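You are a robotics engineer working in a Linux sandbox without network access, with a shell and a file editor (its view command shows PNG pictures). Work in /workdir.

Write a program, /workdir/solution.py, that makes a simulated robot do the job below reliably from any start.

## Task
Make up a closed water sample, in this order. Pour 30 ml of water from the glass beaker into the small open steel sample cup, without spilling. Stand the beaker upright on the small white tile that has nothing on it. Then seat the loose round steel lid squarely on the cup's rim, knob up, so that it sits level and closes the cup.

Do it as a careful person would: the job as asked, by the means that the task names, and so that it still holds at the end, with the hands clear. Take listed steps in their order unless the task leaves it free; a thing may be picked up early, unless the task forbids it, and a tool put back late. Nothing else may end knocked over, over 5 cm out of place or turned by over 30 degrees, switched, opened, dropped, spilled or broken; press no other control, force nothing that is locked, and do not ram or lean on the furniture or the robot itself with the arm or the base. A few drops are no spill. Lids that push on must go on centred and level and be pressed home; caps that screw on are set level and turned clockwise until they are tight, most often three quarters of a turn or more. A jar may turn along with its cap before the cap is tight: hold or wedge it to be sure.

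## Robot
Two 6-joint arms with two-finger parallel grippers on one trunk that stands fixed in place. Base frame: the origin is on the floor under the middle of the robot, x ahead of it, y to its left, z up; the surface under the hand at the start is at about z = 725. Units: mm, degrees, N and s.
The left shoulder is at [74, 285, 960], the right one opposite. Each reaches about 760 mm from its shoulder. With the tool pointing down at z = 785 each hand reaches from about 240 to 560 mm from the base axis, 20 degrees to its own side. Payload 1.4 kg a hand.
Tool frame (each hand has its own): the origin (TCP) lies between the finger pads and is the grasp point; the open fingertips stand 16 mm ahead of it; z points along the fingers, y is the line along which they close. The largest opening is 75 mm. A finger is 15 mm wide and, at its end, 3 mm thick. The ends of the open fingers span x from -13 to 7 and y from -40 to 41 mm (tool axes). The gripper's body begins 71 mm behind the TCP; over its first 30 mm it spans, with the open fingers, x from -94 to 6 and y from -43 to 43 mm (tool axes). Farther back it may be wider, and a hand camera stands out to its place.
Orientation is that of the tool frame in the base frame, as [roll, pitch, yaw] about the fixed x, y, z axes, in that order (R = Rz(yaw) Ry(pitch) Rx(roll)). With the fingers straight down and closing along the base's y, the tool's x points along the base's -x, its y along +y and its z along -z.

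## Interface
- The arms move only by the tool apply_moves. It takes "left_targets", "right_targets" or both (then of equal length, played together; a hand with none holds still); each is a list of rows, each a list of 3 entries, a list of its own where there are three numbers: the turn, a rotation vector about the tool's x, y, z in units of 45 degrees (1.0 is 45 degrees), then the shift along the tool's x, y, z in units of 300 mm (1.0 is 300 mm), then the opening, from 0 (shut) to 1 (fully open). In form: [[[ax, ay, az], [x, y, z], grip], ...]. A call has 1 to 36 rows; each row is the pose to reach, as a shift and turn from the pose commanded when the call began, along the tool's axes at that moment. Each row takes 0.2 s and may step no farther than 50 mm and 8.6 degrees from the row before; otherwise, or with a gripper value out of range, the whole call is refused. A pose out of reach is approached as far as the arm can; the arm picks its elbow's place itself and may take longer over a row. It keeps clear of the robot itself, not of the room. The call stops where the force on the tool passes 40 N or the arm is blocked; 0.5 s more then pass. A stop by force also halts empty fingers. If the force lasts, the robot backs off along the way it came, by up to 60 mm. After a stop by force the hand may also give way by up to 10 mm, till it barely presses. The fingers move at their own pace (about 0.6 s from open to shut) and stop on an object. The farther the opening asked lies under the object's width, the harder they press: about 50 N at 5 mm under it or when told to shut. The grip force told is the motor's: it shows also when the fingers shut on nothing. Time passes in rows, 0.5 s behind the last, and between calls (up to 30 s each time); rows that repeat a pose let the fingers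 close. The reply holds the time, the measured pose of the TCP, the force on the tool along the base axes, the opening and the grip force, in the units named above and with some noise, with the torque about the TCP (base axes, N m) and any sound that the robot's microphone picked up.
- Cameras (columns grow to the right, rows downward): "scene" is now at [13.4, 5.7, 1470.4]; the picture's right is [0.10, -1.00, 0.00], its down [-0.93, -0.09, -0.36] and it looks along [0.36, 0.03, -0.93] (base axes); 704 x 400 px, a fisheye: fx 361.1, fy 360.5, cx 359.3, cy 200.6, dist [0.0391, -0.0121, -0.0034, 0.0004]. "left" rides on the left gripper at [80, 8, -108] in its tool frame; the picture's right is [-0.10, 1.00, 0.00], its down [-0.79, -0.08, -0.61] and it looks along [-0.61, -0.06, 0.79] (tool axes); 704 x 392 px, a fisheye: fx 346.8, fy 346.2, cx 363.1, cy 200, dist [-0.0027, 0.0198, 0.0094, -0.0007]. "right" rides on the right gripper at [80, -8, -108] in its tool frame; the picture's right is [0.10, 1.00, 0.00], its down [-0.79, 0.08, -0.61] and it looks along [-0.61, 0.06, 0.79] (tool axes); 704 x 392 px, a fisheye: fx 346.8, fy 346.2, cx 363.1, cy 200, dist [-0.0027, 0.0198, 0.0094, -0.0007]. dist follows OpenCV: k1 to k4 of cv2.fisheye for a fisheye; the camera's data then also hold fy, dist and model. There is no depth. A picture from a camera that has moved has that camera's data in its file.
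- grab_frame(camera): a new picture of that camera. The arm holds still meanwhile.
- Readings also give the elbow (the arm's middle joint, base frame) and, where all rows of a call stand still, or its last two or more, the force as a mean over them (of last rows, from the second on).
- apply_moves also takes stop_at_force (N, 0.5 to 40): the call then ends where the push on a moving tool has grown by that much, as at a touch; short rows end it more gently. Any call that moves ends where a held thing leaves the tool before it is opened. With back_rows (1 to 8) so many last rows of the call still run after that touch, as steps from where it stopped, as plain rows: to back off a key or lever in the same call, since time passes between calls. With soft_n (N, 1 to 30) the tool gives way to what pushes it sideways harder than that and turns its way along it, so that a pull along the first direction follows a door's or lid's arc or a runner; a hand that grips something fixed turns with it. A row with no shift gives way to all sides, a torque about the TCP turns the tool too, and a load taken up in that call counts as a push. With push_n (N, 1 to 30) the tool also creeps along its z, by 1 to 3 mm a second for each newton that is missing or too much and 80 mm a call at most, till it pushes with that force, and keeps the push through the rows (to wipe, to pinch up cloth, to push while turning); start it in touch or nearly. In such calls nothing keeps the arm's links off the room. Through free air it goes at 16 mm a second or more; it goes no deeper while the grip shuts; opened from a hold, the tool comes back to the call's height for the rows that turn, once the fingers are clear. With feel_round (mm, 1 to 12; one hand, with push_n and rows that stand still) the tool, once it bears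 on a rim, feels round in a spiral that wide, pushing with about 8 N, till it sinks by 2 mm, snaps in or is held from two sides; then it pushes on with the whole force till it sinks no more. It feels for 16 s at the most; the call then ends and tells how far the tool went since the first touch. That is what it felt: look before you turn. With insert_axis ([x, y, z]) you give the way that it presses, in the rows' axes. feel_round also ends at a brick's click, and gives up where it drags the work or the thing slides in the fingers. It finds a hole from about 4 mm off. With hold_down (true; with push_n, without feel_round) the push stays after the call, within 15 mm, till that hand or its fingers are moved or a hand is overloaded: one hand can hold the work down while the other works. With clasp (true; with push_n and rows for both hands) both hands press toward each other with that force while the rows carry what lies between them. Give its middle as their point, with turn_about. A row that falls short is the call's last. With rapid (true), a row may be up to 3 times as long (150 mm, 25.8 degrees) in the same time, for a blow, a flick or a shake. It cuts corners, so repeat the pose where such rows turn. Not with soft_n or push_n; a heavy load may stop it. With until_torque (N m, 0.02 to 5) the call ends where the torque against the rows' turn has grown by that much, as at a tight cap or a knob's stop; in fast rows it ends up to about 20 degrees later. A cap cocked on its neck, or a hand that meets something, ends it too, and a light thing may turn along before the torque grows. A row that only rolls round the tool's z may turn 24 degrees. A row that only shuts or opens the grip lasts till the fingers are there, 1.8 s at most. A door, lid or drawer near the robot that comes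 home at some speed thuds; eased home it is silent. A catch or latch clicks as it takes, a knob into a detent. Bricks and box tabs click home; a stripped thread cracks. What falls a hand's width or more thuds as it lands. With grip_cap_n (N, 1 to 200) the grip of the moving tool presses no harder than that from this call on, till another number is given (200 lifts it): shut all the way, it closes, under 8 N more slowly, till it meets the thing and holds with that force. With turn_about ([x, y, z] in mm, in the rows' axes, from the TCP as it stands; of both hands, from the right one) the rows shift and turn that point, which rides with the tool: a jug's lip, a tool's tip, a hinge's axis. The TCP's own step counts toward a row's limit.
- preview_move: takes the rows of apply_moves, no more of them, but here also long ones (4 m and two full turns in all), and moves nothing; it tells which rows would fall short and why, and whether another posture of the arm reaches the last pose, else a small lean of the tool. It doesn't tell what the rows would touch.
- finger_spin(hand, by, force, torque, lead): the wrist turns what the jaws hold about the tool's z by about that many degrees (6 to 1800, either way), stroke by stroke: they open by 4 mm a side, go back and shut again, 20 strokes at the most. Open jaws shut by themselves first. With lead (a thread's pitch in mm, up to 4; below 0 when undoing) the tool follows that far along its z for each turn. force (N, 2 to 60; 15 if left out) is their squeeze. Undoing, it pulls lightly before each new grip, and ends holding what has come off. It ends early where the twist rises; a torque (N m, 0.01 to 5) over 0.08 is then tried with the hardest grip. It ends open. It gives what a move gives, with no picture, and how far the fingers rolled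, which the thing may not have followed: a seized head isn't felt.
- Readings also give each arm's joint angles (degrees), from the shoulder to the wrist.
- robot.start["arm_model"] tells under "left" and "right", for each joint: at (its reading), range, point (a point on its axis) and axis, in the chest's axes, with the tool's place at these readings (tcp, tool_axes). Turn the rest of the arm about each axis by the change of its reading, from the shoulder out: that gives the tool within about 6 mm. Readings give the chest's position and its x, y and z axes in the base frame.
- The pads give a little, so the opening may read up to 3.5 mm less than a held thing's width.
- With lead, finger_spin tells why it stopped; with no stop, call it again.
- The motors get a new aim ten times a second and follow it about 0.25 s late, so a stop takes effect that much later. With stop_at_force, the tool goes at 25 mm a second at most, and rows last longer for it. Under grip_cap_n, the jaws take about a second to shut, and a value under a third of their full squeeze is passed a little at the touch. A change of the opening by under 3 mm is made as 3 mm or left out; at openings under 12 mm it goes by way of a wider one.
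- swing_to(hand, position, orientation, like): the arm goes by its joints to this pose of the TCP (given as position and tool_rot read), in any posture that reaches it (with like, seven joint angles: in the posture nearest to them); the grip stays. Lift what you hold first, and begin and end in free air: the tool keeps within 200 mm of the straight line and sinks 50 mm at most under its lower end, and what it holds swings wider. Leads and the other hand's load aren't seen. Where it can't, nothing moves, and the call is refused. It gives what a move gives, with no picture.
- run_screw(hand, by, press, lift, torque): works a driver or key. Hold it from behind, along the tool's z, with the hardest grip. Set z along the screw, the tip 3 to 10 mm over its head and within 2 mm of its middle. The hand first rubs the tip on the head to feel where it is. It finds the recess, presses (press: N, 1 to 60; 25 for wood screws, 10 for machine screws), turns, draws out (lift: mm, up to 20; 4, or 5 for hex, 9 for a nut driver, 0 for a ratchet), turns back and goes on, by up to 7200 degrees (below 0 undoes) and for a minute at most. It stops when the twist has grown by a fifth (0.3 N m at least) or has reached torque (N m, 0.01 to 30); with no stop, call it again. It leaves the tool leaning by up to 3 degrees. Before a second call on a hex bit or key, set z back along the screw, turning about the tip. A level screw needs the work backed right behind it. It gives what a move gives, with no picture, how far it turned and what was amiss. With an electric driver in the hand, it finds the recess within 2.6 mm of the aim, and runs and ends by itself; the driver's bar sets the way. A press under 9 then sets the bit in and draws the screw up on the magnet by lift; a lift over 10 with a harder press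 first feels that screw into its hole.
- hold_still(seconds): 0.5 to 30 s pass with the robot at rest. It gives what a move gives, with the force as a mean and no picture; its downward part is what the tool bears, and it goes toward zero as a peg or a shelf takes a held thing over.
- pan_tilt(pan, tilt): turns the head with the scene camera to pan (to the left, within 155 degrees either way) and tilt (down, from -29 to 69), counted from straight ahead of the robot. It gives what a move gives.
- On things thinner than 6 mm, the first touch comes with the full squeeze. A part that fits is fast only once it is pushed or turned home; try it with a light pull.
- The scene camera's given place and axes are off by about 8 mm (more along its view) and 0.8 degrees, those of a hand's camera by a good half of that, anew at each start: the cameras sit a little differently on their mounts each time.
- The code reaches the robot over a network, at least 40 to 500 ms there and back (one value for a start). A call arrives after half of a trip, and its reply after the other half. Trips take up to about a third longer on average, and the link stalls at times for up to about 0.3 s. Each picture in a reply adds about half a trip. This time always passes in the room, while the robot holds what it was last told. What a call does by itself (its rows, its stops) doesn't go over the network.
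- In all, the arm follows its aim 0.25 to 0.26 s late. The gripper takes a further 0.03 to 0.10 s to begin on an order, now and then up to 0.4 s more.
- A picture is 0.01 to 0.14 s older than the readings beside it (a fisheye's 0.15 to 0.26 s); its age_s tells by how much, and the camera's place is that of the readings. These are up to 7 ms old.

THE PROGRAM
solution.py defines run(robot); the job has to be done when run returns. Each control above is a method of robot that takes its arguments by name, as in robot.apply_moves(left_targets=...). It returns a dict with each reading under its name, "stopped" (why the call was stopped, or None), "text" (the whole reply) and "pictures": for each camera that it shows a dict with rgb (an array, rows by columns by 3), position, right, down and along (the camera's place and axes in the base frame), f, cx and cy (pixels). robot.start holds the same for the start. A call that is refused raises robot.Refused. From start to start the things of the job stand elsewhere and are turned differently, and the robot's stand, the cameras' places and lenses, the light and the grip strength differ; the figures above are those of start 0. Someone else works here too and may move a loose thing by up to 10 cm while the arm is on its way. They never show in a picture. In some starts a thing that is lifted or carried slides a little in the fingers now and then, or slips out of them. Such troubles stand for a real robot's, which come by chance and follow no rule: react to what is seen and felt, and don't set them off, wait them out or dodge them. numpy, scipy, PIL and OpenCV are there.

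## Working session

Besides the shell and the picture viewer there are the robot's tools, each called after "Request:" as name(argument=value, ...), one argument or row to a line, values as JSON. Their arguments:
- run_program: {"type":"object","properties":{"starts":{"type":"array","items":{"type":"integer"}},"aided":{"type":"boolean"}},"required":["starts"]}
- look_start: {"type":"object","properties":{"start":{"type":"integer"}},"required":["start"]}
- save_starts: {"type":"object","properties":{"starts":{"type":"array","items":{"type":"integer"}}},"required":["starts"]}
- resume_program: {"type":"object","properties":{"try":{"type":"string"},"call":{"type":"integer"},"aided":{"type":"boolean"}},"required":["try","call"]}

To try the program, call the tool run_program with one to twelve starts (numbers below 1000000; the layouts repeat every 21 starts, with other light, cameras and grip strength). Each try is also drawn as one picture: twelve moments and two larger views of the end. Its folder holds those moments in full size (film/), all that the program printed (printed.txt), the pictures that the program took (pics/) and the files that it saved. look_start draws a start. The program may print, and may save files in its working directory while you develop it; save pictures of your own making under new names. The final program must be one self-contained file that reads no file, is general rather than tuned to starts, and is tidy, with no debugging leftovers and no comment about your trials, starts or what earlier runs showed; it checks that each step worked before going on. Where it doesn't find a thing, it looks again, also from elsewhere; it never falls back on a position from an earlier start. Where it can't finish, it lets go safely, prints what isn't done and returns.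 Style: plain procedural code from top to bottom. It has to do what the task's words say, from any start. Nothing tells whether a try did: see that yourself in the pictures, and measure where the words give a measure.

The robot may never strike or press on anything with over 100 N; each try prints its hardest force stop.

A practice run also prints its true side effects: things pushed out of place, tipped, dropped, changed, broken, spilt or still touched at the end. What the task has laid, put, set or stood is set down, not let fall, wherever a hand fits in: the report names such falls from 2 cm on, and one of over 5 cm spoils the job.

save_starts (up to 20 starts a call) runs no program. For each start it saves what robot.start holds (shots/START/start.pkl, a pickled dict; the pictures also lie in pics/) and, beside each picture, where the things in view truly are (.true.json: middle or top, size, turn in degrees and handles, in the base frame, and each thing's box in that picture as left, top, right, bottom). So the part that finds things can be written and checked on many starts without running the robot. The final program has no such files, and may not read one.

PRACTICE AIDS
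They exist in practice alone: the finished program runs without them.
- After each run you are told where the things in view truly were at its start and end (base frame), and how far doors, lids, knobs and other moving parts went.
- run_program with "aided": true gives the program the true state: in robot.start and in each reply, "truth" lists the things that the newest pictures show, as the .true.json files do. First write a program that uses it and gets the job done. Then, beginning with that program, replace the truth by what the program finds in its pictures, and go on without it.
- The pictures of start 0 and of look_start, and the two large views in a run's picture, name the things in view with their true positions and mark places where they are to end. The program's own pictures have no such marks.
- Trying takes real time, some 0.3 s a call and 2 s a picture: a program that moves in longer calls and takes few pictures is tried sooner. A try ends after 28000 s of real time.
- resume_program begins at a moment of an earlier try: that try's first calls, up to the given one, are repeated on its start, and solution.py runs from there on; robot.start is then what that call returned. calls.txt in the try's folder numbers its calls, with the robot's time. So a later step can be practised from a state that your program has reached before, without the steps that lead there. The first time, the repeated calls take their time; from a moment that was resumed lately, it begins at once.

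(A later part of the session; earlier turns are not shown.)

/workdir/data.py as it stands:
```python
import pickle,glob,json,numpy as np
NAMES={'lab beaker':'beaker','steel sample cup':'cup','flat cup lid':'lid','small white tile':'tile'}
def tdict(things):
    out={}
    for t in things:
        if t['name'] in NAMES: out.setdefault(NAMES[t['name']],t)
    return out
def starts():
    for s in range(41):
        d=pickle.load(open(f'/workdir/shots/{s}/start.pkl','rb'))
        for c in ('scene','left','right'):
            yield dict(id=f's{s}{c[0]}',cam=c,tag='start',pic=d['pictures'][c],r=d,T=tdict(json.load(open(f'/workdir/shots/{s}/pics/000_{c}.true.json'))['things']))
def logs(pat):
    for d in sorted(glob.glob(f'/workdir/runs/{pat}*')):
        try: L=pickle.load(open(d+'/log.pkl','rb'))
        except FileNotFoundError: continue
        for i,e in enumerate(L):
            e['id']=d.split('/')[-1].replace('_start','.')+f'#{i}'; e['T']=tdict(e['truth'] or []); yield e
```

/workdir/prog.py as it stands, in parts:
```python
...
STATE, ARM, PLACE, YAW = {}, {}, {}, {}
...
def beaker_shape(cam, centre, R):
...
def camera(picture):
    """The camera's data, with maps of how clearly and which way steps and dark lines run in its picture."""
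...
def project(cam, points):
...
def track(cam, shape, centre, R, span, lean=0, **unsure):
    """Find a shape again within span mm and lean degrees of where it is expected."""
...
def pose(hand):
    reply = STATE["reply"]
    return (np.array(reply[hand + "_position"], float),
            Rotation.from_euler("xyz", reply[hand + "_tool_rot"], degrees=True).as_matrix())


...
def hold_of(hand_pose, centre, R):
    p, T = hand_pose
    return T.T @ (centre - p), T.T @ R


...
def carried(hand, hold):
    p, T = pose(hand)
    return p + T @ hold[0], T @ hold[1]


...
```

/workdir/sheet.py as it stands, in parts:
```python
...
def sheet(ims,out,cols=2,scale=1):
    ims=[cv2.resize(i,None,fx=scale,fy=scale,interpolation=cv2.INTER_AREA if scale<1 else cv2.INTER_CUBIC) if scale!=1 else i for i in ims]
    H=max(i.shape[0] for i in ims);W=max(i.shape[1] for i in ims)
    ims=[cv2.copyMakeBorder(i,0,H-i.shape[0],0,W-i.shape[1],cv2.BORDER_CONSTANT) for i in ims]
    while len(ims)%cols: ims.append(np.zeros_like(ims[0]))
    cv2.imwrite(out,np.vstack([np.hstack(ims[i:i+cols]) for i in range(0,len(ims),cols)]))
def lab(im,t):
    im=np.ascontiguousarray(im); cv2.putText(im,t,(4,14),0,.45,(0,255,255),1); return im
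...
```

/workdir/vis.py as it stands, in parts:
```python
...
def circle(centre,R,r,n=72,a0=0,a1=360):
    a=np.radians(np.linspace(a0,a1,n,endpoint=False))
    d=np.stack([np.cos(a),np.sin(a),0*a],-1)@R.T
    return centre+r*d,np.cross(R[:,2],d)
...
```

```bash
cd /workdir; ls runs; cat runs/014_start3/notes.txt | sed 's/| beaker/| b/; s/tile=[^ ]* //' | cut -c1-210
```

```text
003_start0
004_start8
005_start8
006_start8
007_start10
007_start14
008_start14
009_start21
009_start22
009_start23
009_start24
009_start25
009_start26
010_start0
011_start0
012_start3
014_start3
   move left [ 250.  430. 1000.] err [-1.9 -0.3  1.3] [-0.5 -0.1 -0.2] F [2.0, 0.0, 0.6] w 75.0
#0 call 2 t=1.5 left calibrate | b=[397,41,772]/0/139 cup=[332,-82,746]/0/178 lid=[451,-265,737]/0/60
mount left [ 6.2 -1.8 -2.6] 0.74
   move right [ 250. -430. 1000.] err [ 1.7  2.  -0.2] [ 0.4 -0.2 -0. ] F [2.4, -1.7, 1.4] w 75.0
#1 call 4 t=5.3 right calibrate | b=[397,41,772]/0/139 cup=[332,-82,746]/0/178 lid=[451,-265,737]/0/60
mount right [-0.  -1.3 -1.7] 0.88
#2 call 6 t=8.1 scene survey | b=[397,41,772]/0/139 cup=[332,-82,746]/0/178 lid=[451,-265,737]/0/60
survey beaker [397.5  45.  819. ] 0.59
survey cup [332.5 -82.5 766. ] 0.83
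survey lid [ 452.5 -262.5  729. ] 1.05
survey tile [ 530. -108.  731.] 1.95
#3 call 8 t=15.9 scene survey | b=[397,41,772]/0/139 cup=[332,-82,746]/0/178 lid=[451,-265,737]/0/60
survey beaker [395.   42.5 819. ] 0.57
#4 call 10 t=20.4 scene survey | b=[397,41,772]/0/139 cup=[332,-82,746]/0/178 lid=[451,-265,737]/0/60
survey beaker [395.   47.5 819. ] 0.64
   move left [382.1  47.2 914.7] err [ 1.6 -2.5 -3.9] [ 0.4  0.3 -0.1] F [-7.6, 6.9, -3.2] w 75.0
#5 call 13 t=27.9 left look_down | b=[397,41,772]/0/139 cup=[332,-82,746]/0/178 lid=[451,-265,737]/0/60
spout 300.0 margin 0.025
find beaker [396.3  51.3 811. ] [ 0.2 -0.2  0. ] 0.61
grasp -51.5 38 spout -60.0
   move left [363.8  91.9 828. ] err [-1.4  1.6 -1.3] [0.3 0.4 0.2] F [2.2, -3.5, -1.8] w 75.0
#6 call 19 t=36.1 left take_beaker | b=[397,41,772]/0/139 cup=[332,-82,746]/0/178 lid=[451,-265,737]/0/60
approach 55 [400.   47.4 807.5] [1.6 1.9 0. ] 0.46
   move left [368.6  86.5 780.6] err [ 0.3 -0.7 -0.2] [ 0.3 -0.1  0. ] F [0.1, -1.5, 4.5] w 75.0
#7 call 22 t=42.0 left take_beaker | b=[397,41,772]/0/139 cup=[332,-82,746]/0/178 lid=[451,-265,737]/0/60
approach 52 [404.7  41.1 804.1] [4.1 3.6 0. ] 0.47
   move left [378.   74.4 766.9] err [-0.   0.1  0.9] [-0.1 -0.2 -0.3] F [1.0, -0.4, -1.0] w 75.0
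#8 call 27 t=47.7 left take_beaker | b=[397,41,772]/0/139 cup=[332,-82,746]/0/178 lid=[451,-265,737]/0/60
approach 42 [403.7  39.1 806.1] [4.5 3.7 0. ] 0.46
   move left [389.3  57.2 767.2] err [-0.5 -0.4 -0.2] [-0.2 -0.1  0.2] F [-2.6, 2.4, 1.8] w 75.0
#9 call 30 t=50.6 left take_beaker | b=[397,41,772]/0/139 cup=[332,-82,746]/0/178 lid=[451,-265,737]/0/60
approach 22 [404.2  38.2 807.7] [5.4 3.9 0. ] 0.48
   move left [403.3  39.7 766.6] err [-0.3  0.4  0. ] [ 0.1 -0.1 -0.2] F [-0.9, 1.9, 2.1] w 75.0
   move left [403.6  39.3 841.5] err [-0.8  0.8  0.3] [-0.2 -0.  -0.1] F [0.4, -0.4, -4.2] w 67.8
#10 call 37 t=60.4 left check_hold | b=[397,40,846]/0/139 cup=[332,-82,746]/0/178 lid=[451,-265,737]/0/60
hold [-29.9   0.8 -32.9] [ 0.2  0.8 -4.7] [ 0.2 -3.5  0. ] 0.46
way (np.float64(-46.05628944124453), np.float64(-131.53323279003))
   move right [ 420.4 -143.8  849.3] err [ 1.9  1.9 -2.9] [0.3 0.1 0.6] F [-5.2, -1.2, 0.7] w 0.0
#11 call 42 t=68.6 right pour | b=[397,39,847]/0/139 cup=[332,-82,746]/0/178 lid=[451,-265,737]/0/60
find cup [338.5 -82.7 769.8] [ 0.4 -4.6  0. ] 0.92
   move left [371.4 -43.9 827.6] err [-1.4  0.8 -1.1] [0.3 0.5 0.3] F [-2.7, 5.6, 0.2] w 67.1
#12 call 45 t=81.0 right pour | b=[367,-43,831]/37/119 cup=[332,-82,746]/0/178 lid=[451,-265,737]/0/60
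TILT 40 cup [338.6 -82.8 769.9] 0.89
sight [341.  -48.8 861.4] tilt 37.0 error [ 11.6 -12.7   3.2] [ 3.6 -0.7  1.6] 0.43
    lip off [-10.6  12.2  22.9]
   move left [383.5 -53.2 803.9] err [ 0.1  0.6 -0.2] [ 0.   0.  -0.1] F [-0.6, 0.1, -2.3] w 67.1
#13 call 50 t=98.0 right pour | b=[377,-52,805]/44/122 cup=[332,-82,746]/0/178 lid=[451,-265,737]/0/60
TILT 45 cup [338.7 -83.8 770.5] 0.80
sight [351.2 -61.3 830.3] tilt 45.0 error [ 10.4 -14.8   5.6] [ 3.  -1.3  0.9] 0.65
    lip off [ 1.   1.2 -2.4]
   move left [383.2 -55.5 803.2] err [-0.2 -0.4  0.8] [-0.1 -0.1  0.1] F [-1.4, 1.7, -1.3] w 67.1
#14 call 54 t=104.5 right pour | b=[378,-53,803]/49/122 cup=[332,-82,746]/0/178 lid=[451,-265,737]/0/60
TILT 50 cup [338.6 -83.8 770.3] 0.71
sight [349.2 -63.2 825.4] tilt 49.9 error [ 10.1 -15.4   6.2] [ 2.8 -1.9  0.5] 0.66
    lip off [ 0.4  0.9 -1.4]
   move left [383.4 -56.4 804.1] err [-0.5  1.5 -1.5] [ 0.4 -0.1  0. ] F [1.1, -2.4, -1.6] w 67.1
#15 call 57 t=109.1 right pour | b=[378,-55,806]/51/123 cup=[332,-82,746]/0/178 lid=[451,-265,737]/0/60
TILT 52 cup [338.7 -83.8 770.3] 0.70
sight [348.5 -66.7 827.6] tilt 51.5 error [ 10.1 -14.9   5.8] [ 2.9 -1.9  0.6] 0.62
    lip off [ 0.4 -1.8  1.8]
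   move left [383.3 -55.8 803.9] err [-0.6  0.7 -2.1] [0.2 0.1 0.3] F [-0.7, 1.7, -0.4] w 67.1
#16 call 60 t=113.8 right pour | b=[378,-54,807]/54/123 cup=[332,-82,746]/0/178 lid=[451,-265,737]/0/60
TILT 54 cup [338.7 -83.9 770.3] 0.71
sight [347.9 -66.3 827.1] tilt 53.8 error [ 10.  -14.6   5.3] [ 3.  -2.1  0.6] 0.59
    lip off [ 0.4 -0.7  2.4]
   move left [383.2 -55.6 803.8] err [-0.3  0.6 -0. ] [-0.   0.2 -0.1] F [1.4, -1.6, -0.5] w 67.1
#17 call 63 t=118.3 right pour | b=[377,-53,804]/56/124 cup=[332,-82,746]/0/178 lid=[451,-265,737]/0/60
TILT 56 cup [338.7 -83.7 770.1] 0.60
sight [347.  -67.  823.1] tilt 55.5 error [  9.9 -14.5   5.5] [ 3.5 -2.5  0.7] 0.53
    lip off [ 0.2 -0.7 -0.5]
   move left [383.2 -55.4 804.5] err [0.7 0.  0.7] [ 0.1 -0.  -0.1] F [-1.2, 3.4, 0.5] w 67.1
#18 call 66 t=123.0 right pour | b=[376,-52,804]/58/125 cup=[332,-82,746]/0/178 lid=[451,-265,737]/0/60
TILT 58 cup [338.7 -83.9 770.3] 0.63
sight [345.3 -67.4 821.8] tilt 57.3 error [ 10.1 -14.5   5.5] [ 3.9 -2.9  0.7] 0.51
    lip off [-0.8 -0.2 -0.7]
   move left [383.3 -55.3 805.1] err [-0.4  0.2  0.8] [-0.  -0.1 -0.2] F [-0.5, 4.0, -0.1] w 67.1
#19 call 69 t=127.5 right pour | b=[378,-52,805]/61/126 cup=[332,-82,746]/0/178 lid=[451,-265,737]/0/60
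TILT 60 cup [339.  -83.5 770.1] 0.59
sight [346.  -68.1 820.6] tilt 59.4 error [ 10.1 -14.7   5.5] [ 4.2 -3.2  0.6] 0.54
    lip off [ 0.6 -0.2 -0.7]
   move left [383.2 -55.8 806.1] err [-0.6 -0.6 -1.3] [-0.  -0.2  0.3] F [-0.8, 3.1, 0.3] w 67.1
#20 call 72 t=132.1 right pour | b=[378,-52,808]/63/126 cup=[332,-82,746]/0/178 lid=[451,-265,737]/0/60
TILT 62 cup [339.  -83.9 770.5] 0.63
sight [344.8 -68.2 822.3] tilt 61.2 error [ 10.3 -14.6   5.3] [ 4.8 -3.6  1.1] 0.54
    lip off [0.1 0.5 1.6]
   move left [383.1 -55.6 807.1] err [-0.2 -0.3  0.5] [ 0.  -0.1  0.3] F [-0.7, 3.2, 0.5] w 67.1
#21 call 75 t=136.8 right pour | b=[377,-52,807]/66/127 cup=[332,-82,746]/0/178 lid=[451,-265,737]/0/60
TILT 64 cup [338.9 -83.9 770.6] 0.55
sight [344.1 -67.7 818.4] tilt 63.4 error [ 10.2 -16.2   6.4] [ 5.  -4.2  0.2] 0.50
    lip off [ 0.1  1.8 -1.6]
   move left [383.3 -57.9 809.4] err [ 0.4 -0.1  1.3] [-0.2  0.  -0.2] F [-1.1, 2.4, 1.1] w 67.1
#22 call 78 t=141.3 right pour | b=[377,-54,808]/69/127 cup=[332,-82,746]/0/178 lid=[451,-265,737]/0/60
TILT 66 cup [339.  -83.  769.5] 0.50
sight [343.1 -71.6 819. ] tilt 65.9 error [ 10.1 -15.1   5.3] [ 5.1 -4.5  0.1] 0.45
    lip off [-0.2 -1.3 -0.4]
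   move left [382.9 -57.3 809.2] err [-1.8  2.5 -2.1] [0.2 0.3 0.1] F [0.3, 0.2, -0.5] w 67.1
#23 call 81 t=146.0 right pour | b=[378,-56,812]/71/128 cup=[332,-82,746]/0/178 lid=[451,-265,737]/0/60
TILT 68 cup [339.  -83.8 770.3] 0.50
sight [344.  -72.8 819.9] tilt 68.2 error [ 10.3 -15.8   6. ] [ 5.  -4.4 -0. ] 0.38
    lip off [ 1.4 -1.6  1.2]
   move left [382.7 -58.5 810.5] err [-0.3 -0.2 -0.8] [ 0.6 -0.1 -0.2] F [1.6, -0.9, -2.0] w 67.1
#24 call 84 t=150.4 right pour | b=[377,-54,811]/72/128 cup=[332,-82,746]/0/178 lid=[451,-265,737]/0/60
TILT 70 cup [339.1 -83.5 770.1] 0.47
sight [342.4 -73.6 818.9] tilt 70.4 error [ 10.1 -13.9   5.8] [ 4.4 -3.8  0.2] 0.39
    lip off [ 0.6 -1.6  1. ]
   move left [381.8 -57.2 811.3] err [ 0.1 -1.   0.4] [-0.2  0.  -0.2] F [-0.4, 1.5, -0.1] w 67.1
#25 call 87 t=154.8 right pour | b=[375,-52,811]/74/129 cup=[332,-82,746]/0/178 lid=[451,-265,737]/0/60
TILT 72 cup [339.  -83.6 770.3] 0.47
sight [341.1 -74.7 818. ] tilt 73.2 error [  9.9 -11.3   5.1] [ 3.8 -3.2  0.5] 0.28
    lip off [ 0.1 -1.8  0.1]
   move left [384.4 -54.3 805.2] err [ 2.5 -1.1  5.5] [-2.2  0.8  0.1] F [2.4, -6.3, -4.0] w 67.1
#26 call 89 t=157.6 right pour | b=[374,-52,800]/54/123 cup=[330,-84,746]/0/177 lid=[451,-265,737]/0/60
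   move left [370.6 -70.1 842.5] err [ 0.3 -0.2  0.6] [ 0.   0.1 -0.1] F [4.7, -4.2, -2.9] w 67.1
#27 call 92 t=163.5 right pour | b=[363,-69,843]/7/117 cup=[329,-85,746]/0/177 lid=[451,-265,737]/0/60
#28 call 93 t=163.5 left check_hold | b=[363,-69,843]/7/117 cup=[329,-85,746]/0/177 lid=[451,-265,737]/0/60
hold [-24.6  -0.2 -34.9] [ 5.3 -1.1 -2.1] [ 1.3 -4.3  0. ] 0.40
   move right [ 364.8 -166.8  912.4] err [-4.3 -2.5  2.9] [ 0.1  0.1 -0.1] F [4.2, 2.5, 1.2] w 0.0
   move right [ 438.1 -248.5  911.3] err [ 3.9  0.2 -1.6] [-0.4  0.3 -0.9] F [-4.0, 0.2, -1.2] w 0.0
#29 call 98 t=171.3 right stand_beaker | b=[362,-69,843]/7/117 cup=[329,-85,746]/0/177 lid=[451,-265,737]/0/60
tile [ 534.  -110.3  738.8] [ -5.7   2.3 177.9] 1.62 0.66
   move left [ 536.3 -118.2  838.8] err [-0.7 -0.3 -1.3] [ 0.2 -0.  -0.1] F [-5.6, 4.2, -1.2] w 67.1
#30 call 103 t=177.2 right stand_beaker | b=[526,-118,840]/7/153 cup=[329,-85,746]/0/177 lid=[451,-265,737]/0/60
sight [ 526.6 -115.9  882.3] tilt 6.1 error [ 2.6 -0.8 -0.2] [0.2 0.8 0.1] 0.39
   spot off [  8.2 -12.7   7.3]
   move left [ 525.4 -108.2  807.5] err [-1.8  0.8 -2.6] [ 0.6  0.2 -0.1] F [1.5, -1.6, -4.3] w 67.1
#31 call 108 t=187.5 right stand_beaker | b=[516,-109,810]/6/153 cup=[329,-85,746]/0/177 lid=[451,-265,737]/0/60
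sight [517.2 -99.5 850.6] tilt 3.9 error [ 5.5 -4.9  1.7] [ 2.6  3.3 -0. ] 0.41
   spot off [-1.2  3.7  0.6]
   move left [ 526.4 -110.6  792.1] err [ 0.3 -1.2 -0.1] [-0.2 -0.1  0.1] F [-1.2, 1.0, -0.1] w 67.1
#32 call 111 t=190.7 right stand_beaker | b=[516,-108,792]/2/153 cup=[329,-85,746]/0/177 lid=[451,-265,737]/0/60
sight [ 519.9 -104.4  832.5] tilt 2.8 error [ 3.7 -2.7  2.3] [-0.1  3.4  0.2] 0.43
   spot off [ 1.5 -1.2 -0.5]
down [-0.4 -0.7 -2.2] [-3.0, 4.2, 0.8]
#33 call 113 t=192.5 right stand_beaker | b=[516,-108,790]/2/153 cup=[329,-85,746]/0/177 lid=[451,-265,737]/0/60
down [ 0.9 -0.6 -3. ] [0.5, -0.2, 0.7]
#34 call 115 t=194.3 right stand_beaker | b=[517,-109,787]/2/153 cup=[329,-85,746]/0/177 lid=[451,-265,737]/0/60
down [-1.3  0.3 -6.6] [3.2, -4.0, -1.0]
#35 call 117 t=196.1 right stand_beaker | b=[516,-108,780]/2/153 cup=[329,-85,746]/0/177 lid=[451,-265,737]/0/60
down [ 1.2  0.1 -0.9] [-0.9, 0.4, 0.6]
#36 call 119 t=197.9 right stand_beaker | b=[517,-109,780]/2/153 cup=[329,-85,746]/0/177 lid=[451,-265,737]/0/60
down [ 0.8 -1.1  0.3] [-3.0, 2.0, 2.0]
#37 call 121 t=199.7 right stand_beaker | b=[518,-110,780]/2/153 cup=[329,-85,746]/0/177 lid=[451,-265,737]/0/60
down [ 1.4 -1.2  0.2] [-1.5, 0.8, 1.6]
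#38 call 123 t=201.5 right stand_beaker | b=[519,-111,780]/3/153 cup=[329,-85,746]/0/177 lid=[451,-265,737]/0/60
down [ 0.7 -0.9 -0.6] [-10.4, 9.4, 5.3]
#39 call 125 t=203.3 right stand_beaker | b=[520,-112,780]/3/153 cup=[329,-85,746]/0/177 lid=[451,-265,737]/0/60
down [ 1.2 -1.   0.3] [-5.1, 3.2, 4.7]
#40 call 127 t=205.1 right stand_beaker | b=[522,-113,780]/3/153 cup=[329,-85,746]/0/177 lid=[451,-265,737]/0/60
   move left [483.8 -73.2 778.3] err [-1.  -0.6 13.2] [-0.5 -0.5 -0.1] F [5.7, -4.8, -2.9] w 75.0
#41 call 130 t=210.2 left stand_beaker | b=[523,-114,778]/0/153 cup=[329,-85,746]/0/177 lid=[451,-265,737]/0/60
#42 call 131 t=210.2 right stand_beaker | b=[523,-114,778]/0/153 cup=[329,-85,746]/0/177 lid=[451,-265,737]/0/60
   move left [ 250.  430. 1000.] err [ 0.8  3.3 -8.6] [1.1 1.1 0.1] F [-4.0, -3.9, -4.8] w 75.0
   move right [313.  -87.8 841.7] err [-2.4  1.3 -1.3] [-0.   0.4  0.9] F [-2.4, -2.3, 0.0] w 74.5
#43 call 136 t=222.7 right look_down | b=[523,-114,778]/0/153 cup=[329,-85,746]/0/177 lid=[451,-265,737]/0/60
find cup [328.3 -70.8 779.4] [ 1.5 -3.1  0. ] 0.78
   move right [ 433.3 -256.3  804.7] err [ 4.  -0.1  2. ] [ 0.2 -0.3 -1. ] F [-4.4, -0.4, 1.4] w 74.5
#44 call 139 t=230.2 right look_down | b=[523,-114,778]/0/153 cup=[329,-85,746]/0/177 lid=[451,-265,737]/0/60
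find lid [ 455.7 -262.8  736.1] [-1.3 -4.   0. ] 0.83
   move right [ 448.4 -261.9  791.2] err [-0.6  0.7 -0.1] [0.1 0.1 0.2] F [-0.2, 0.2, 1.6] w 74.5
#45 call 143 t=237.4 right close_cup | b=[523,-114,778]/0/153 cup=[329,-85,746]/0/177 lid=[451,-265,737]/0/60
lid 30 [ 454.5 -263.5  735.7] [-1.6 -3.9  0. ] 0.85
   move right [ 448.4 -262.7  774.8] err [ 0.3  0.1 -0.1] [ 0.1 -0.2  0.2] F [-0.6, -0.4, 2.2] w 74.5
#46 call 146 t=240.1 right close_cup | b=[523,-114,778]/0/153 cup=[329,-85,746]/0/177 lid=[451,-265,737]/0/60
lid 14 [ 453.3 -262.3  735.4] [-1.7 -3.8  0. ] 0.81
   move right [ 448.2 -261.9  760.6] err [-0.5  0.6  0.5] [ 0.1  0.2 -0.1] F [-2.6, -0.6, 2.6] w 74.5
#47 call 148 t=241.7 right close_cup | b=[523,-114,778]/0/153 cup=[329,-85,746]/0/177 lid=[451,-265,737]/0/60
lid 0 [ 452.2 -261.6  735. ] [-1.8 -3.8  0. ] 0.82
   move right [ 447.1 -261.1  760.1] err [1.9 0.8 1.4] [ 0.3 -0.3  0.2] F [-2.3, -0.5, 1.6] w 74.5
   move right [ 445.4 -262.   838.8] err [3.4 0.6 9. ] [ 0.1 -1.1 -0. ] F [-3.6, -0.8, -3.2] w 10.4
#48 call 155 t=250.9 right close_cup | b=[523,-114,778]/0/153 cup=[329,-85,746]/0/177 lid=[447,-266,808]/1/61
lid hold [ 1.8  0.3 24.2] [-0.6 -0.5 -0.4] [-0.2 -0.  -0. ] 0.71 10.4
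   move right [320.4 -76.5 847.5] err [1.4 0.4 0.8] [ 0.2 -0.1  0. ] F [3.2, 1.5, -0.2] w 9.9
#49 call 160 t=258.5 right close_cup | b=[523,-114,778]/0/153 cup=[329,-85,746]/0/177 lid=[325,-88,823]/1/99
cup 45 [330.1 -70.  779.4] [ 1.6 -2.8  0. ] 0.47
   move right [323.6 -75.2 827.6] err [0.9 1.  1.3] [ 0.1 -0.2 -0. ] F [-1.8, -1.6, 0.1] w 10.1
#50 call 165 t=263.3 right close_cup | b=[523,-114,778]/0/153 cup=[329,-85,746]/0/177 lid=[328,-86,803]/2/100
cup 25 [329.1 -71.9 778.4] [ 2.2 -3.   0. ] 0.34
   move right [323.  -77.1 813.6] err [2.4 1.8 3. ] [ 0.2 -0.8 -0.2] F [-2.5, -1.7, 0.6] w 10.1
#51 call 170 t=267.7 right close_cup | b=[523,-114,778]/0/153 cup=[329,-85,746]/0/177 lid=[326,-89,788]/2/101
cup 12 [330.6 -69.4 771.7] [ 2.  -2.9  0. ] 0.19
   move right [324.9 -74.3 800.9] err [-0.8 -0.4 -1.1] [0.  0.1 0.1] F [-3.0, -3.3, 2.6] w 10.1
#52 call 175 t=272.0 right close_cup | b=[523,-114,778]/0/153 cup=[329,-85,746]/0/177 lid=[332,-85,779]/1/100
cup 6 [331.8 -65.9 767.8] [ 1.9 -2.7  0. ] 0.23
down [ 0.8  0.1 -0.3] [-3.0, -2.4, 6.2]
#53 call 177 t=273.6 right close_cup | b=[523,-114,778]/0/153 cup=[330,-85,746]/1/177 lid=[333,-85,779]/1/100
down [ 0.5  0.  -0.3] [-2.6, -3.5, 7.3]
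#54 call 179 t=275.2 right close_cup | b=[523,-114,778]/0/153 cup=[330,-85,746]/2/177 lid=[334,-85,779]/1/100
down [ 0.5  0.4 -0.2] [-2.5, -3.4, 8.7]
#55 call 181 t=276.9 right close_cup | b=[523,-114,778]/0/153 cup=[331,-84,746]/2/177 lid=[334,-85,779]/1/100
down [ 0.4 -0.1 -0.4] [-4.4, -4.4, 10.9]
#56 call 183 t=278.4 right close_cup | b=[523,-114,778]/0/153 cup=[331,-84,746]/2/176 lid=[334,-85,779]/1/101
down [-0.2  0.6 -0.2] [-3.9, -3.6, 14.0]
#57 call 185 t=280.1 right close_cup | b=[523,-114,778]/0/153 cup=[331,-84,746]/1/176 lid=[335,-85,779]/1/101
down [ 0.4  0.2 -0.3] [-5.3, -3.8, 16.3]
#58 call 187 t=281.6 right close_cup | b=[523,-114,778]/0/153 cup=[331,-83,746]/1/176 lid=[335,-84,779]/0/101
   move right [330.8 -69.  857.6] err [ 7.4  6.  22.8] [ 1.8 -2.  -0.1] F [0.7, -0.8, -2.2] w 37.1
#59 call 190 t=286.2 right close_cup | b=[523,-114,778]/0/153 cup=[332,-83,746]/0/175 lid=[335,-84,778]/4/102
   move right [ 250. -430. 1000.] err [-1.  -4.8 -3.2] [-0.7  0.9 -0.1] F [-3.3, 2.2, -2.4] w 37.1
```

View /workdir/runs/014_start3/film.png

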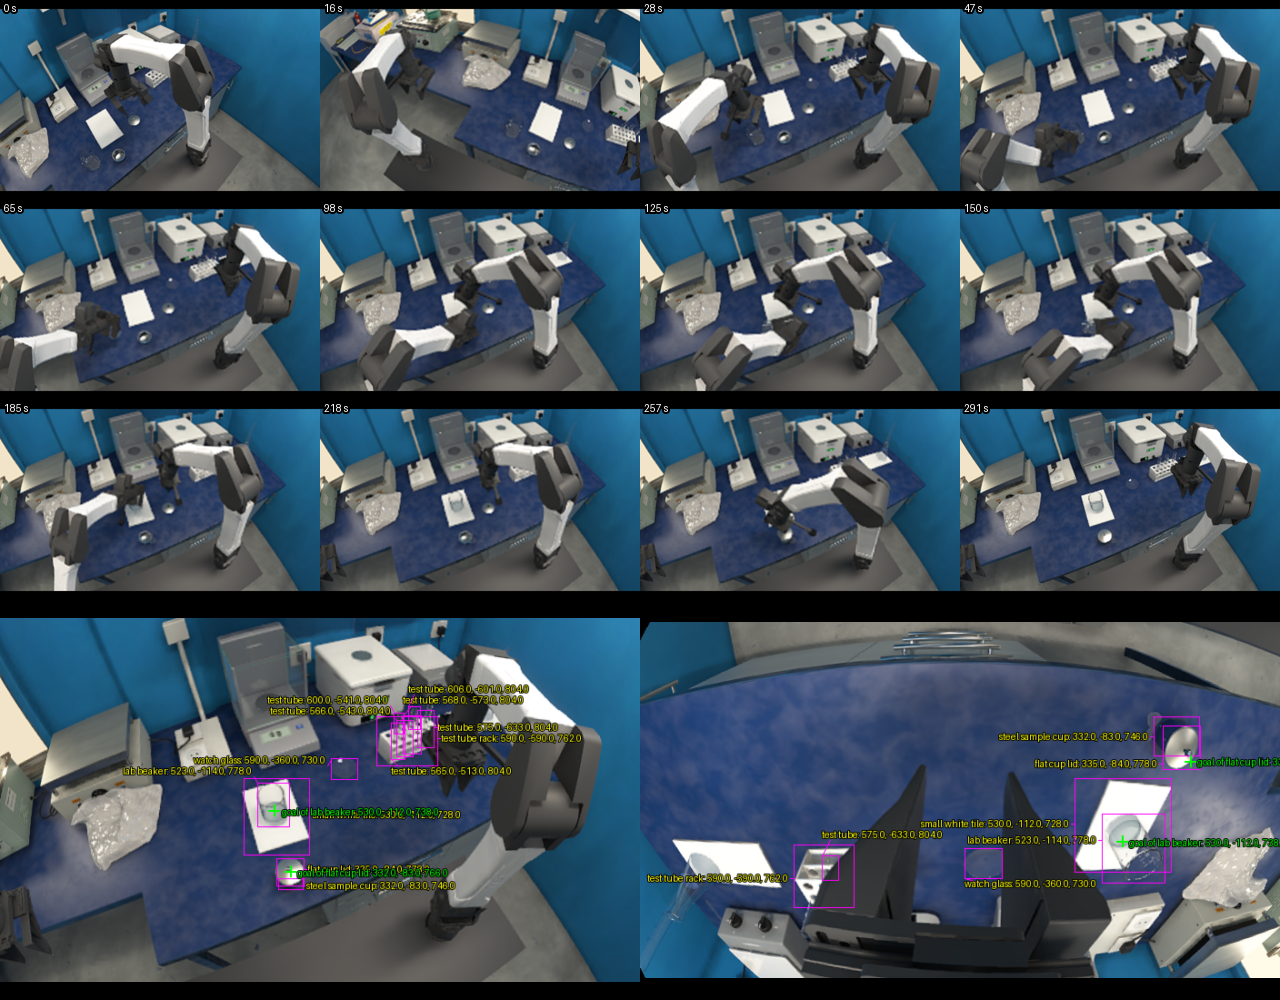

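```bash
cd /workdir; python3 sheet.py 014 "i in (11,14,20,25)" 2 1; cp view/s.png view/a.png; python3 sheet.py 014 "i in (43,44,47,48,49,50,51,59)" 2 1
```

```text
(no output)
```

View /workdir/view/a.png

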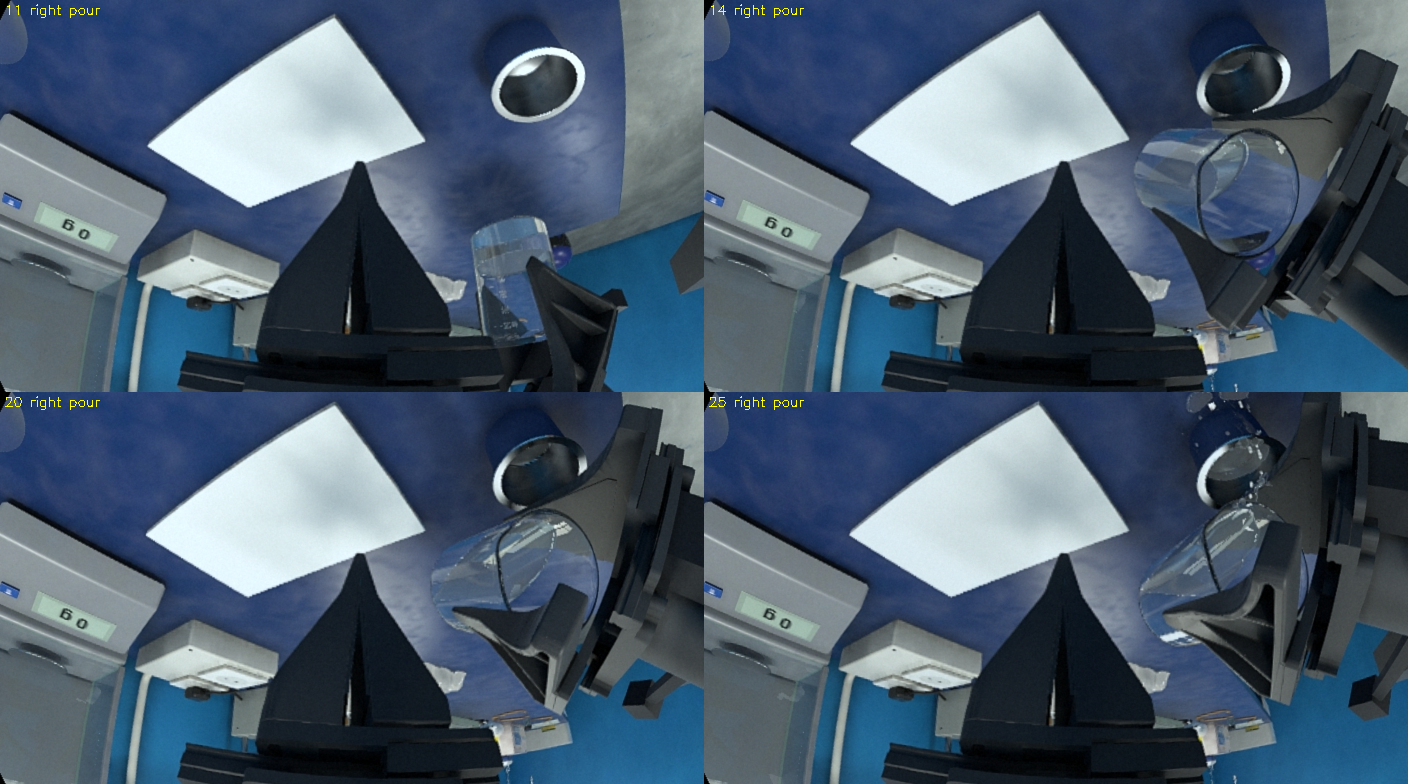

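View /workdir/view/s.png

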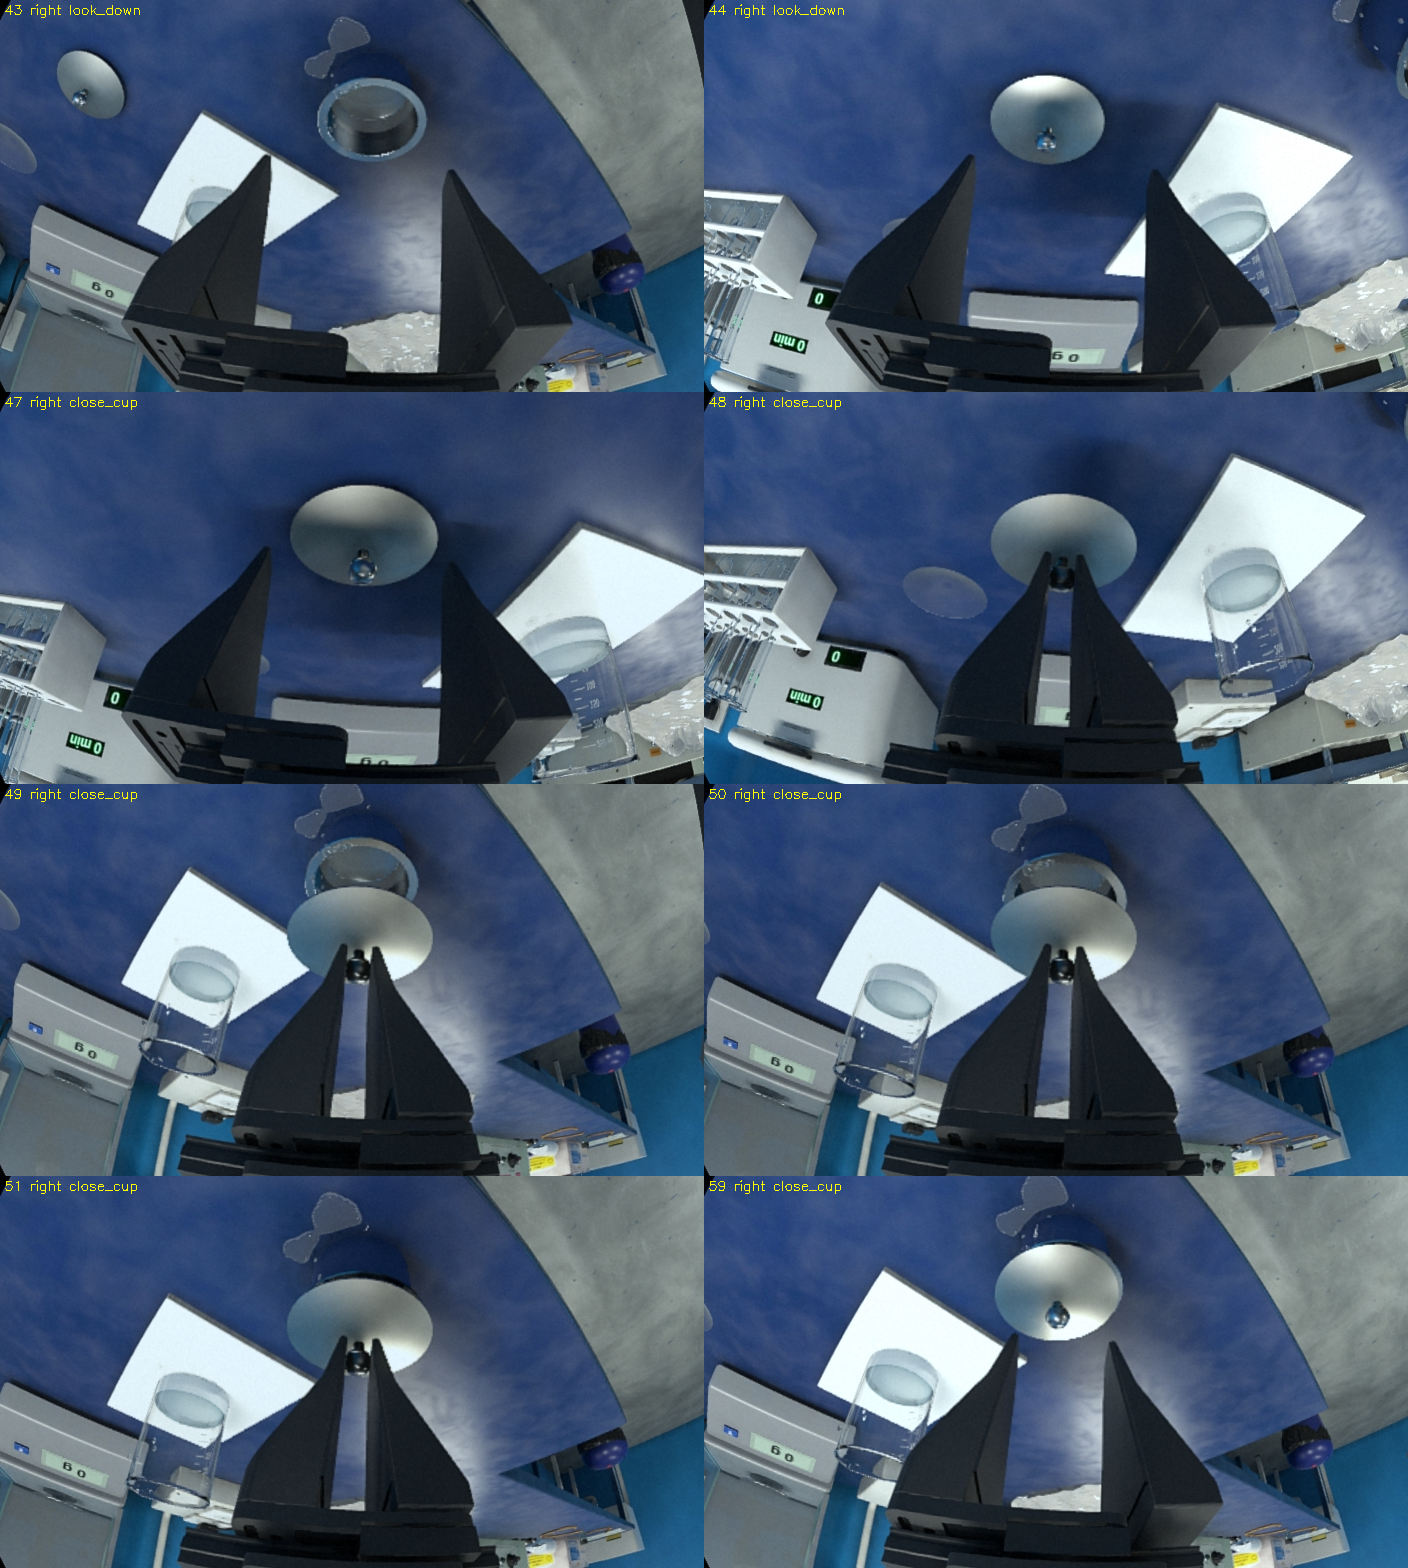

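```bash
cd /workdir; python3 sheet.py 014 "i in (11,16,18,19,20,21,22,23,24,25,26,27)" 4 2.4 "(460,0,620,160)"
```

```text
(no output)
```

View /workdir/view/s.png

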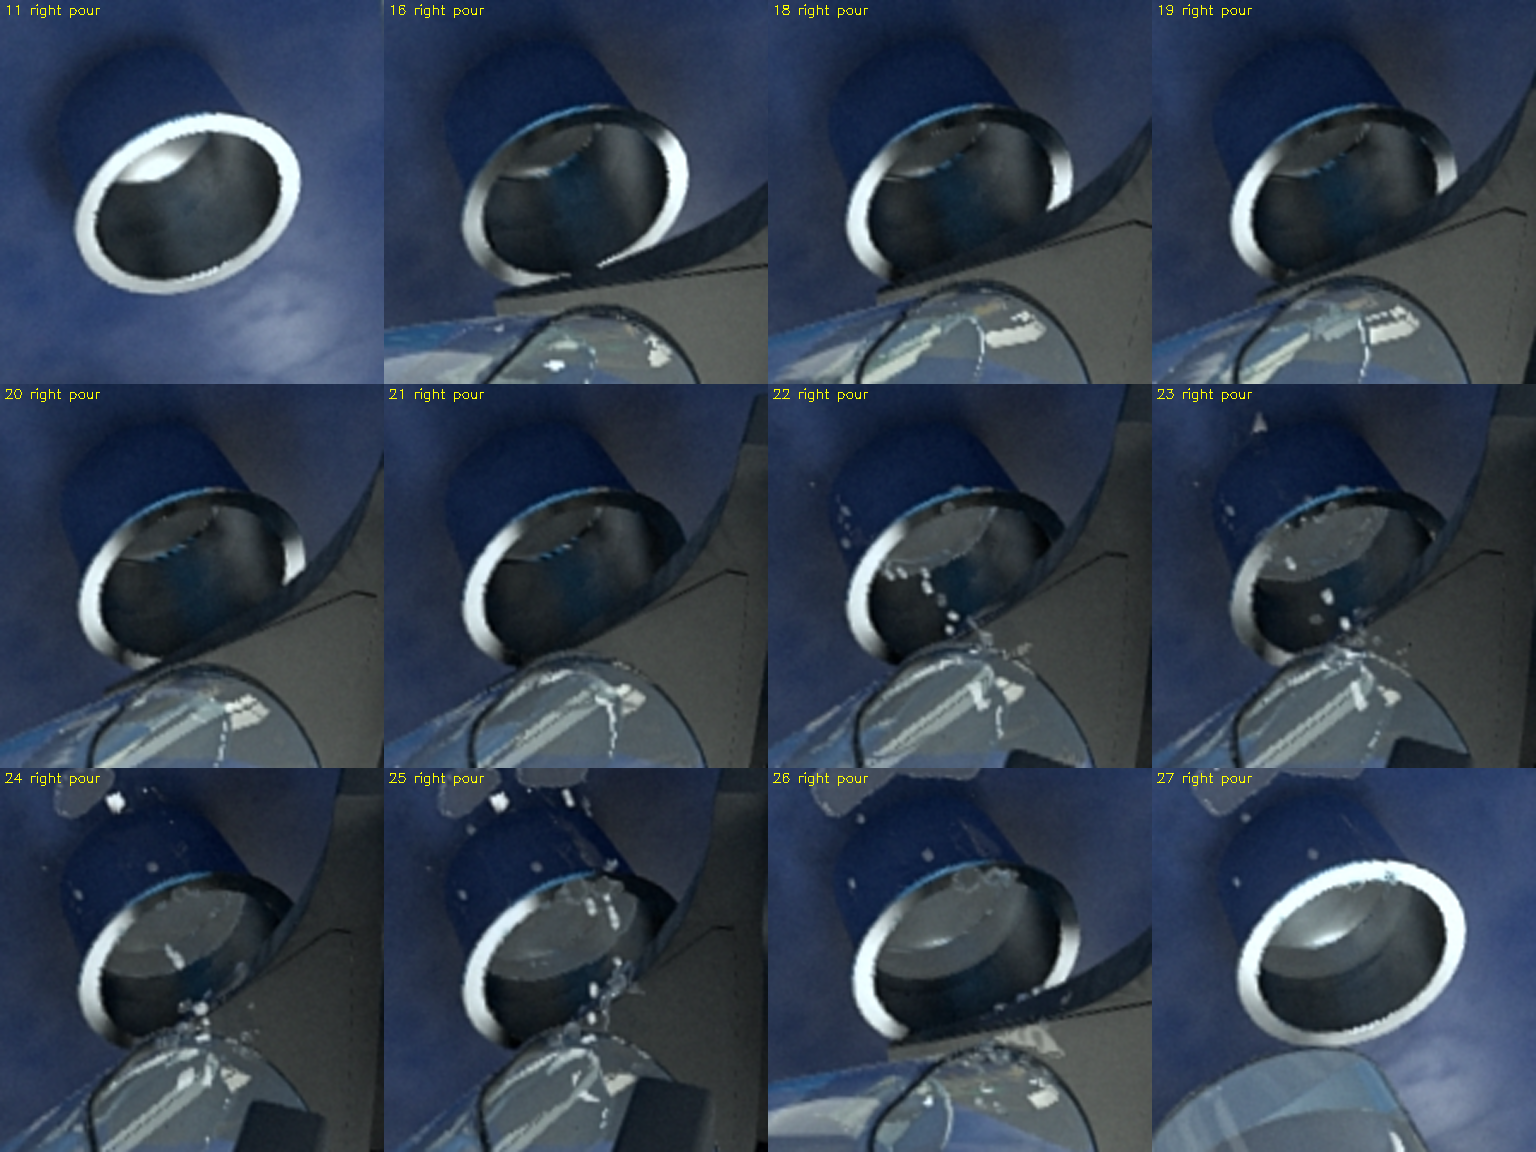

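```bash
cd /workdir; cat > draw.py <<'E'
from prog import *
from sheet import sheet,lab
def draw(cam,curves,size=330,m=14,text=''):
    uv=project(cam,np.concatenate([p[0] for p in curves]))
    lo=np.maximum(uv.min(0).astype(int)-m,0);hi=uv.max(0).astype(int)+m
    im=np.clip(cam['rgb'][lo[1]:hi[1],lo[0]:hi[0],::-1],0,255).astype(np.uint8)
    sc=size/max(im.shape); im=cv2.resize(im,None,fx=sc,fy=sc,interpolation=cv2.INTER_CUBIC)
    for p in uv: cv2.circle(im,tuple(np.round((p-lo+.5)*sc-.5).astype(int)),1,(0,0,255),-1)
    return lab(im,text)
def setup(e):
    STATE['reply']=e['r']; ARM.update(e['arm']); PLACE.update(e['place'])
    cam=camera(e['pic'])
    if e['cam'] in ARM: cam['at']=cam['at']-pose(e['cam'])[1]@ARM[e['cam']]['mount']
    return cam
np.set_printoptions(precision=1,suppress=True,linewidth=200)
E
cat > t2.py <<'E'
from draw import *
from data import *
L=list(logs('014'))
ims=[]
for i in (9,10,28):
    e=L[i]; cam=setup(e)
    if i==9: c,R=e['loc']['centre'],e['loc']['R']
    else: c,R=carried('left',e['loc']['hold'])
    c,R,q=track(cam,beaker_shape,c,R,6,5)
    h=hold_of(pose('left'),c,R); print(i,h[0],h[1][:,2]*57.3,q)
    ims.append(draw(cam,beaker_shape(cam,c,R),520,25,str(i)))
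sheet(ims,'view/s.png',3)
E
python3 t2.py
```

```text
9 [-45.6  -0.7 -10.9] [-45.3  -0.3 -35.1] 0.483349149302365
10 [-29.9   0.8 -32.9] [-42.9   0.3 -38. ] 0.4613537427161144
28 [-24.6  -0.2 -34.9] [-39.8  -0.4 -41.2] 0.39750258367475083
```

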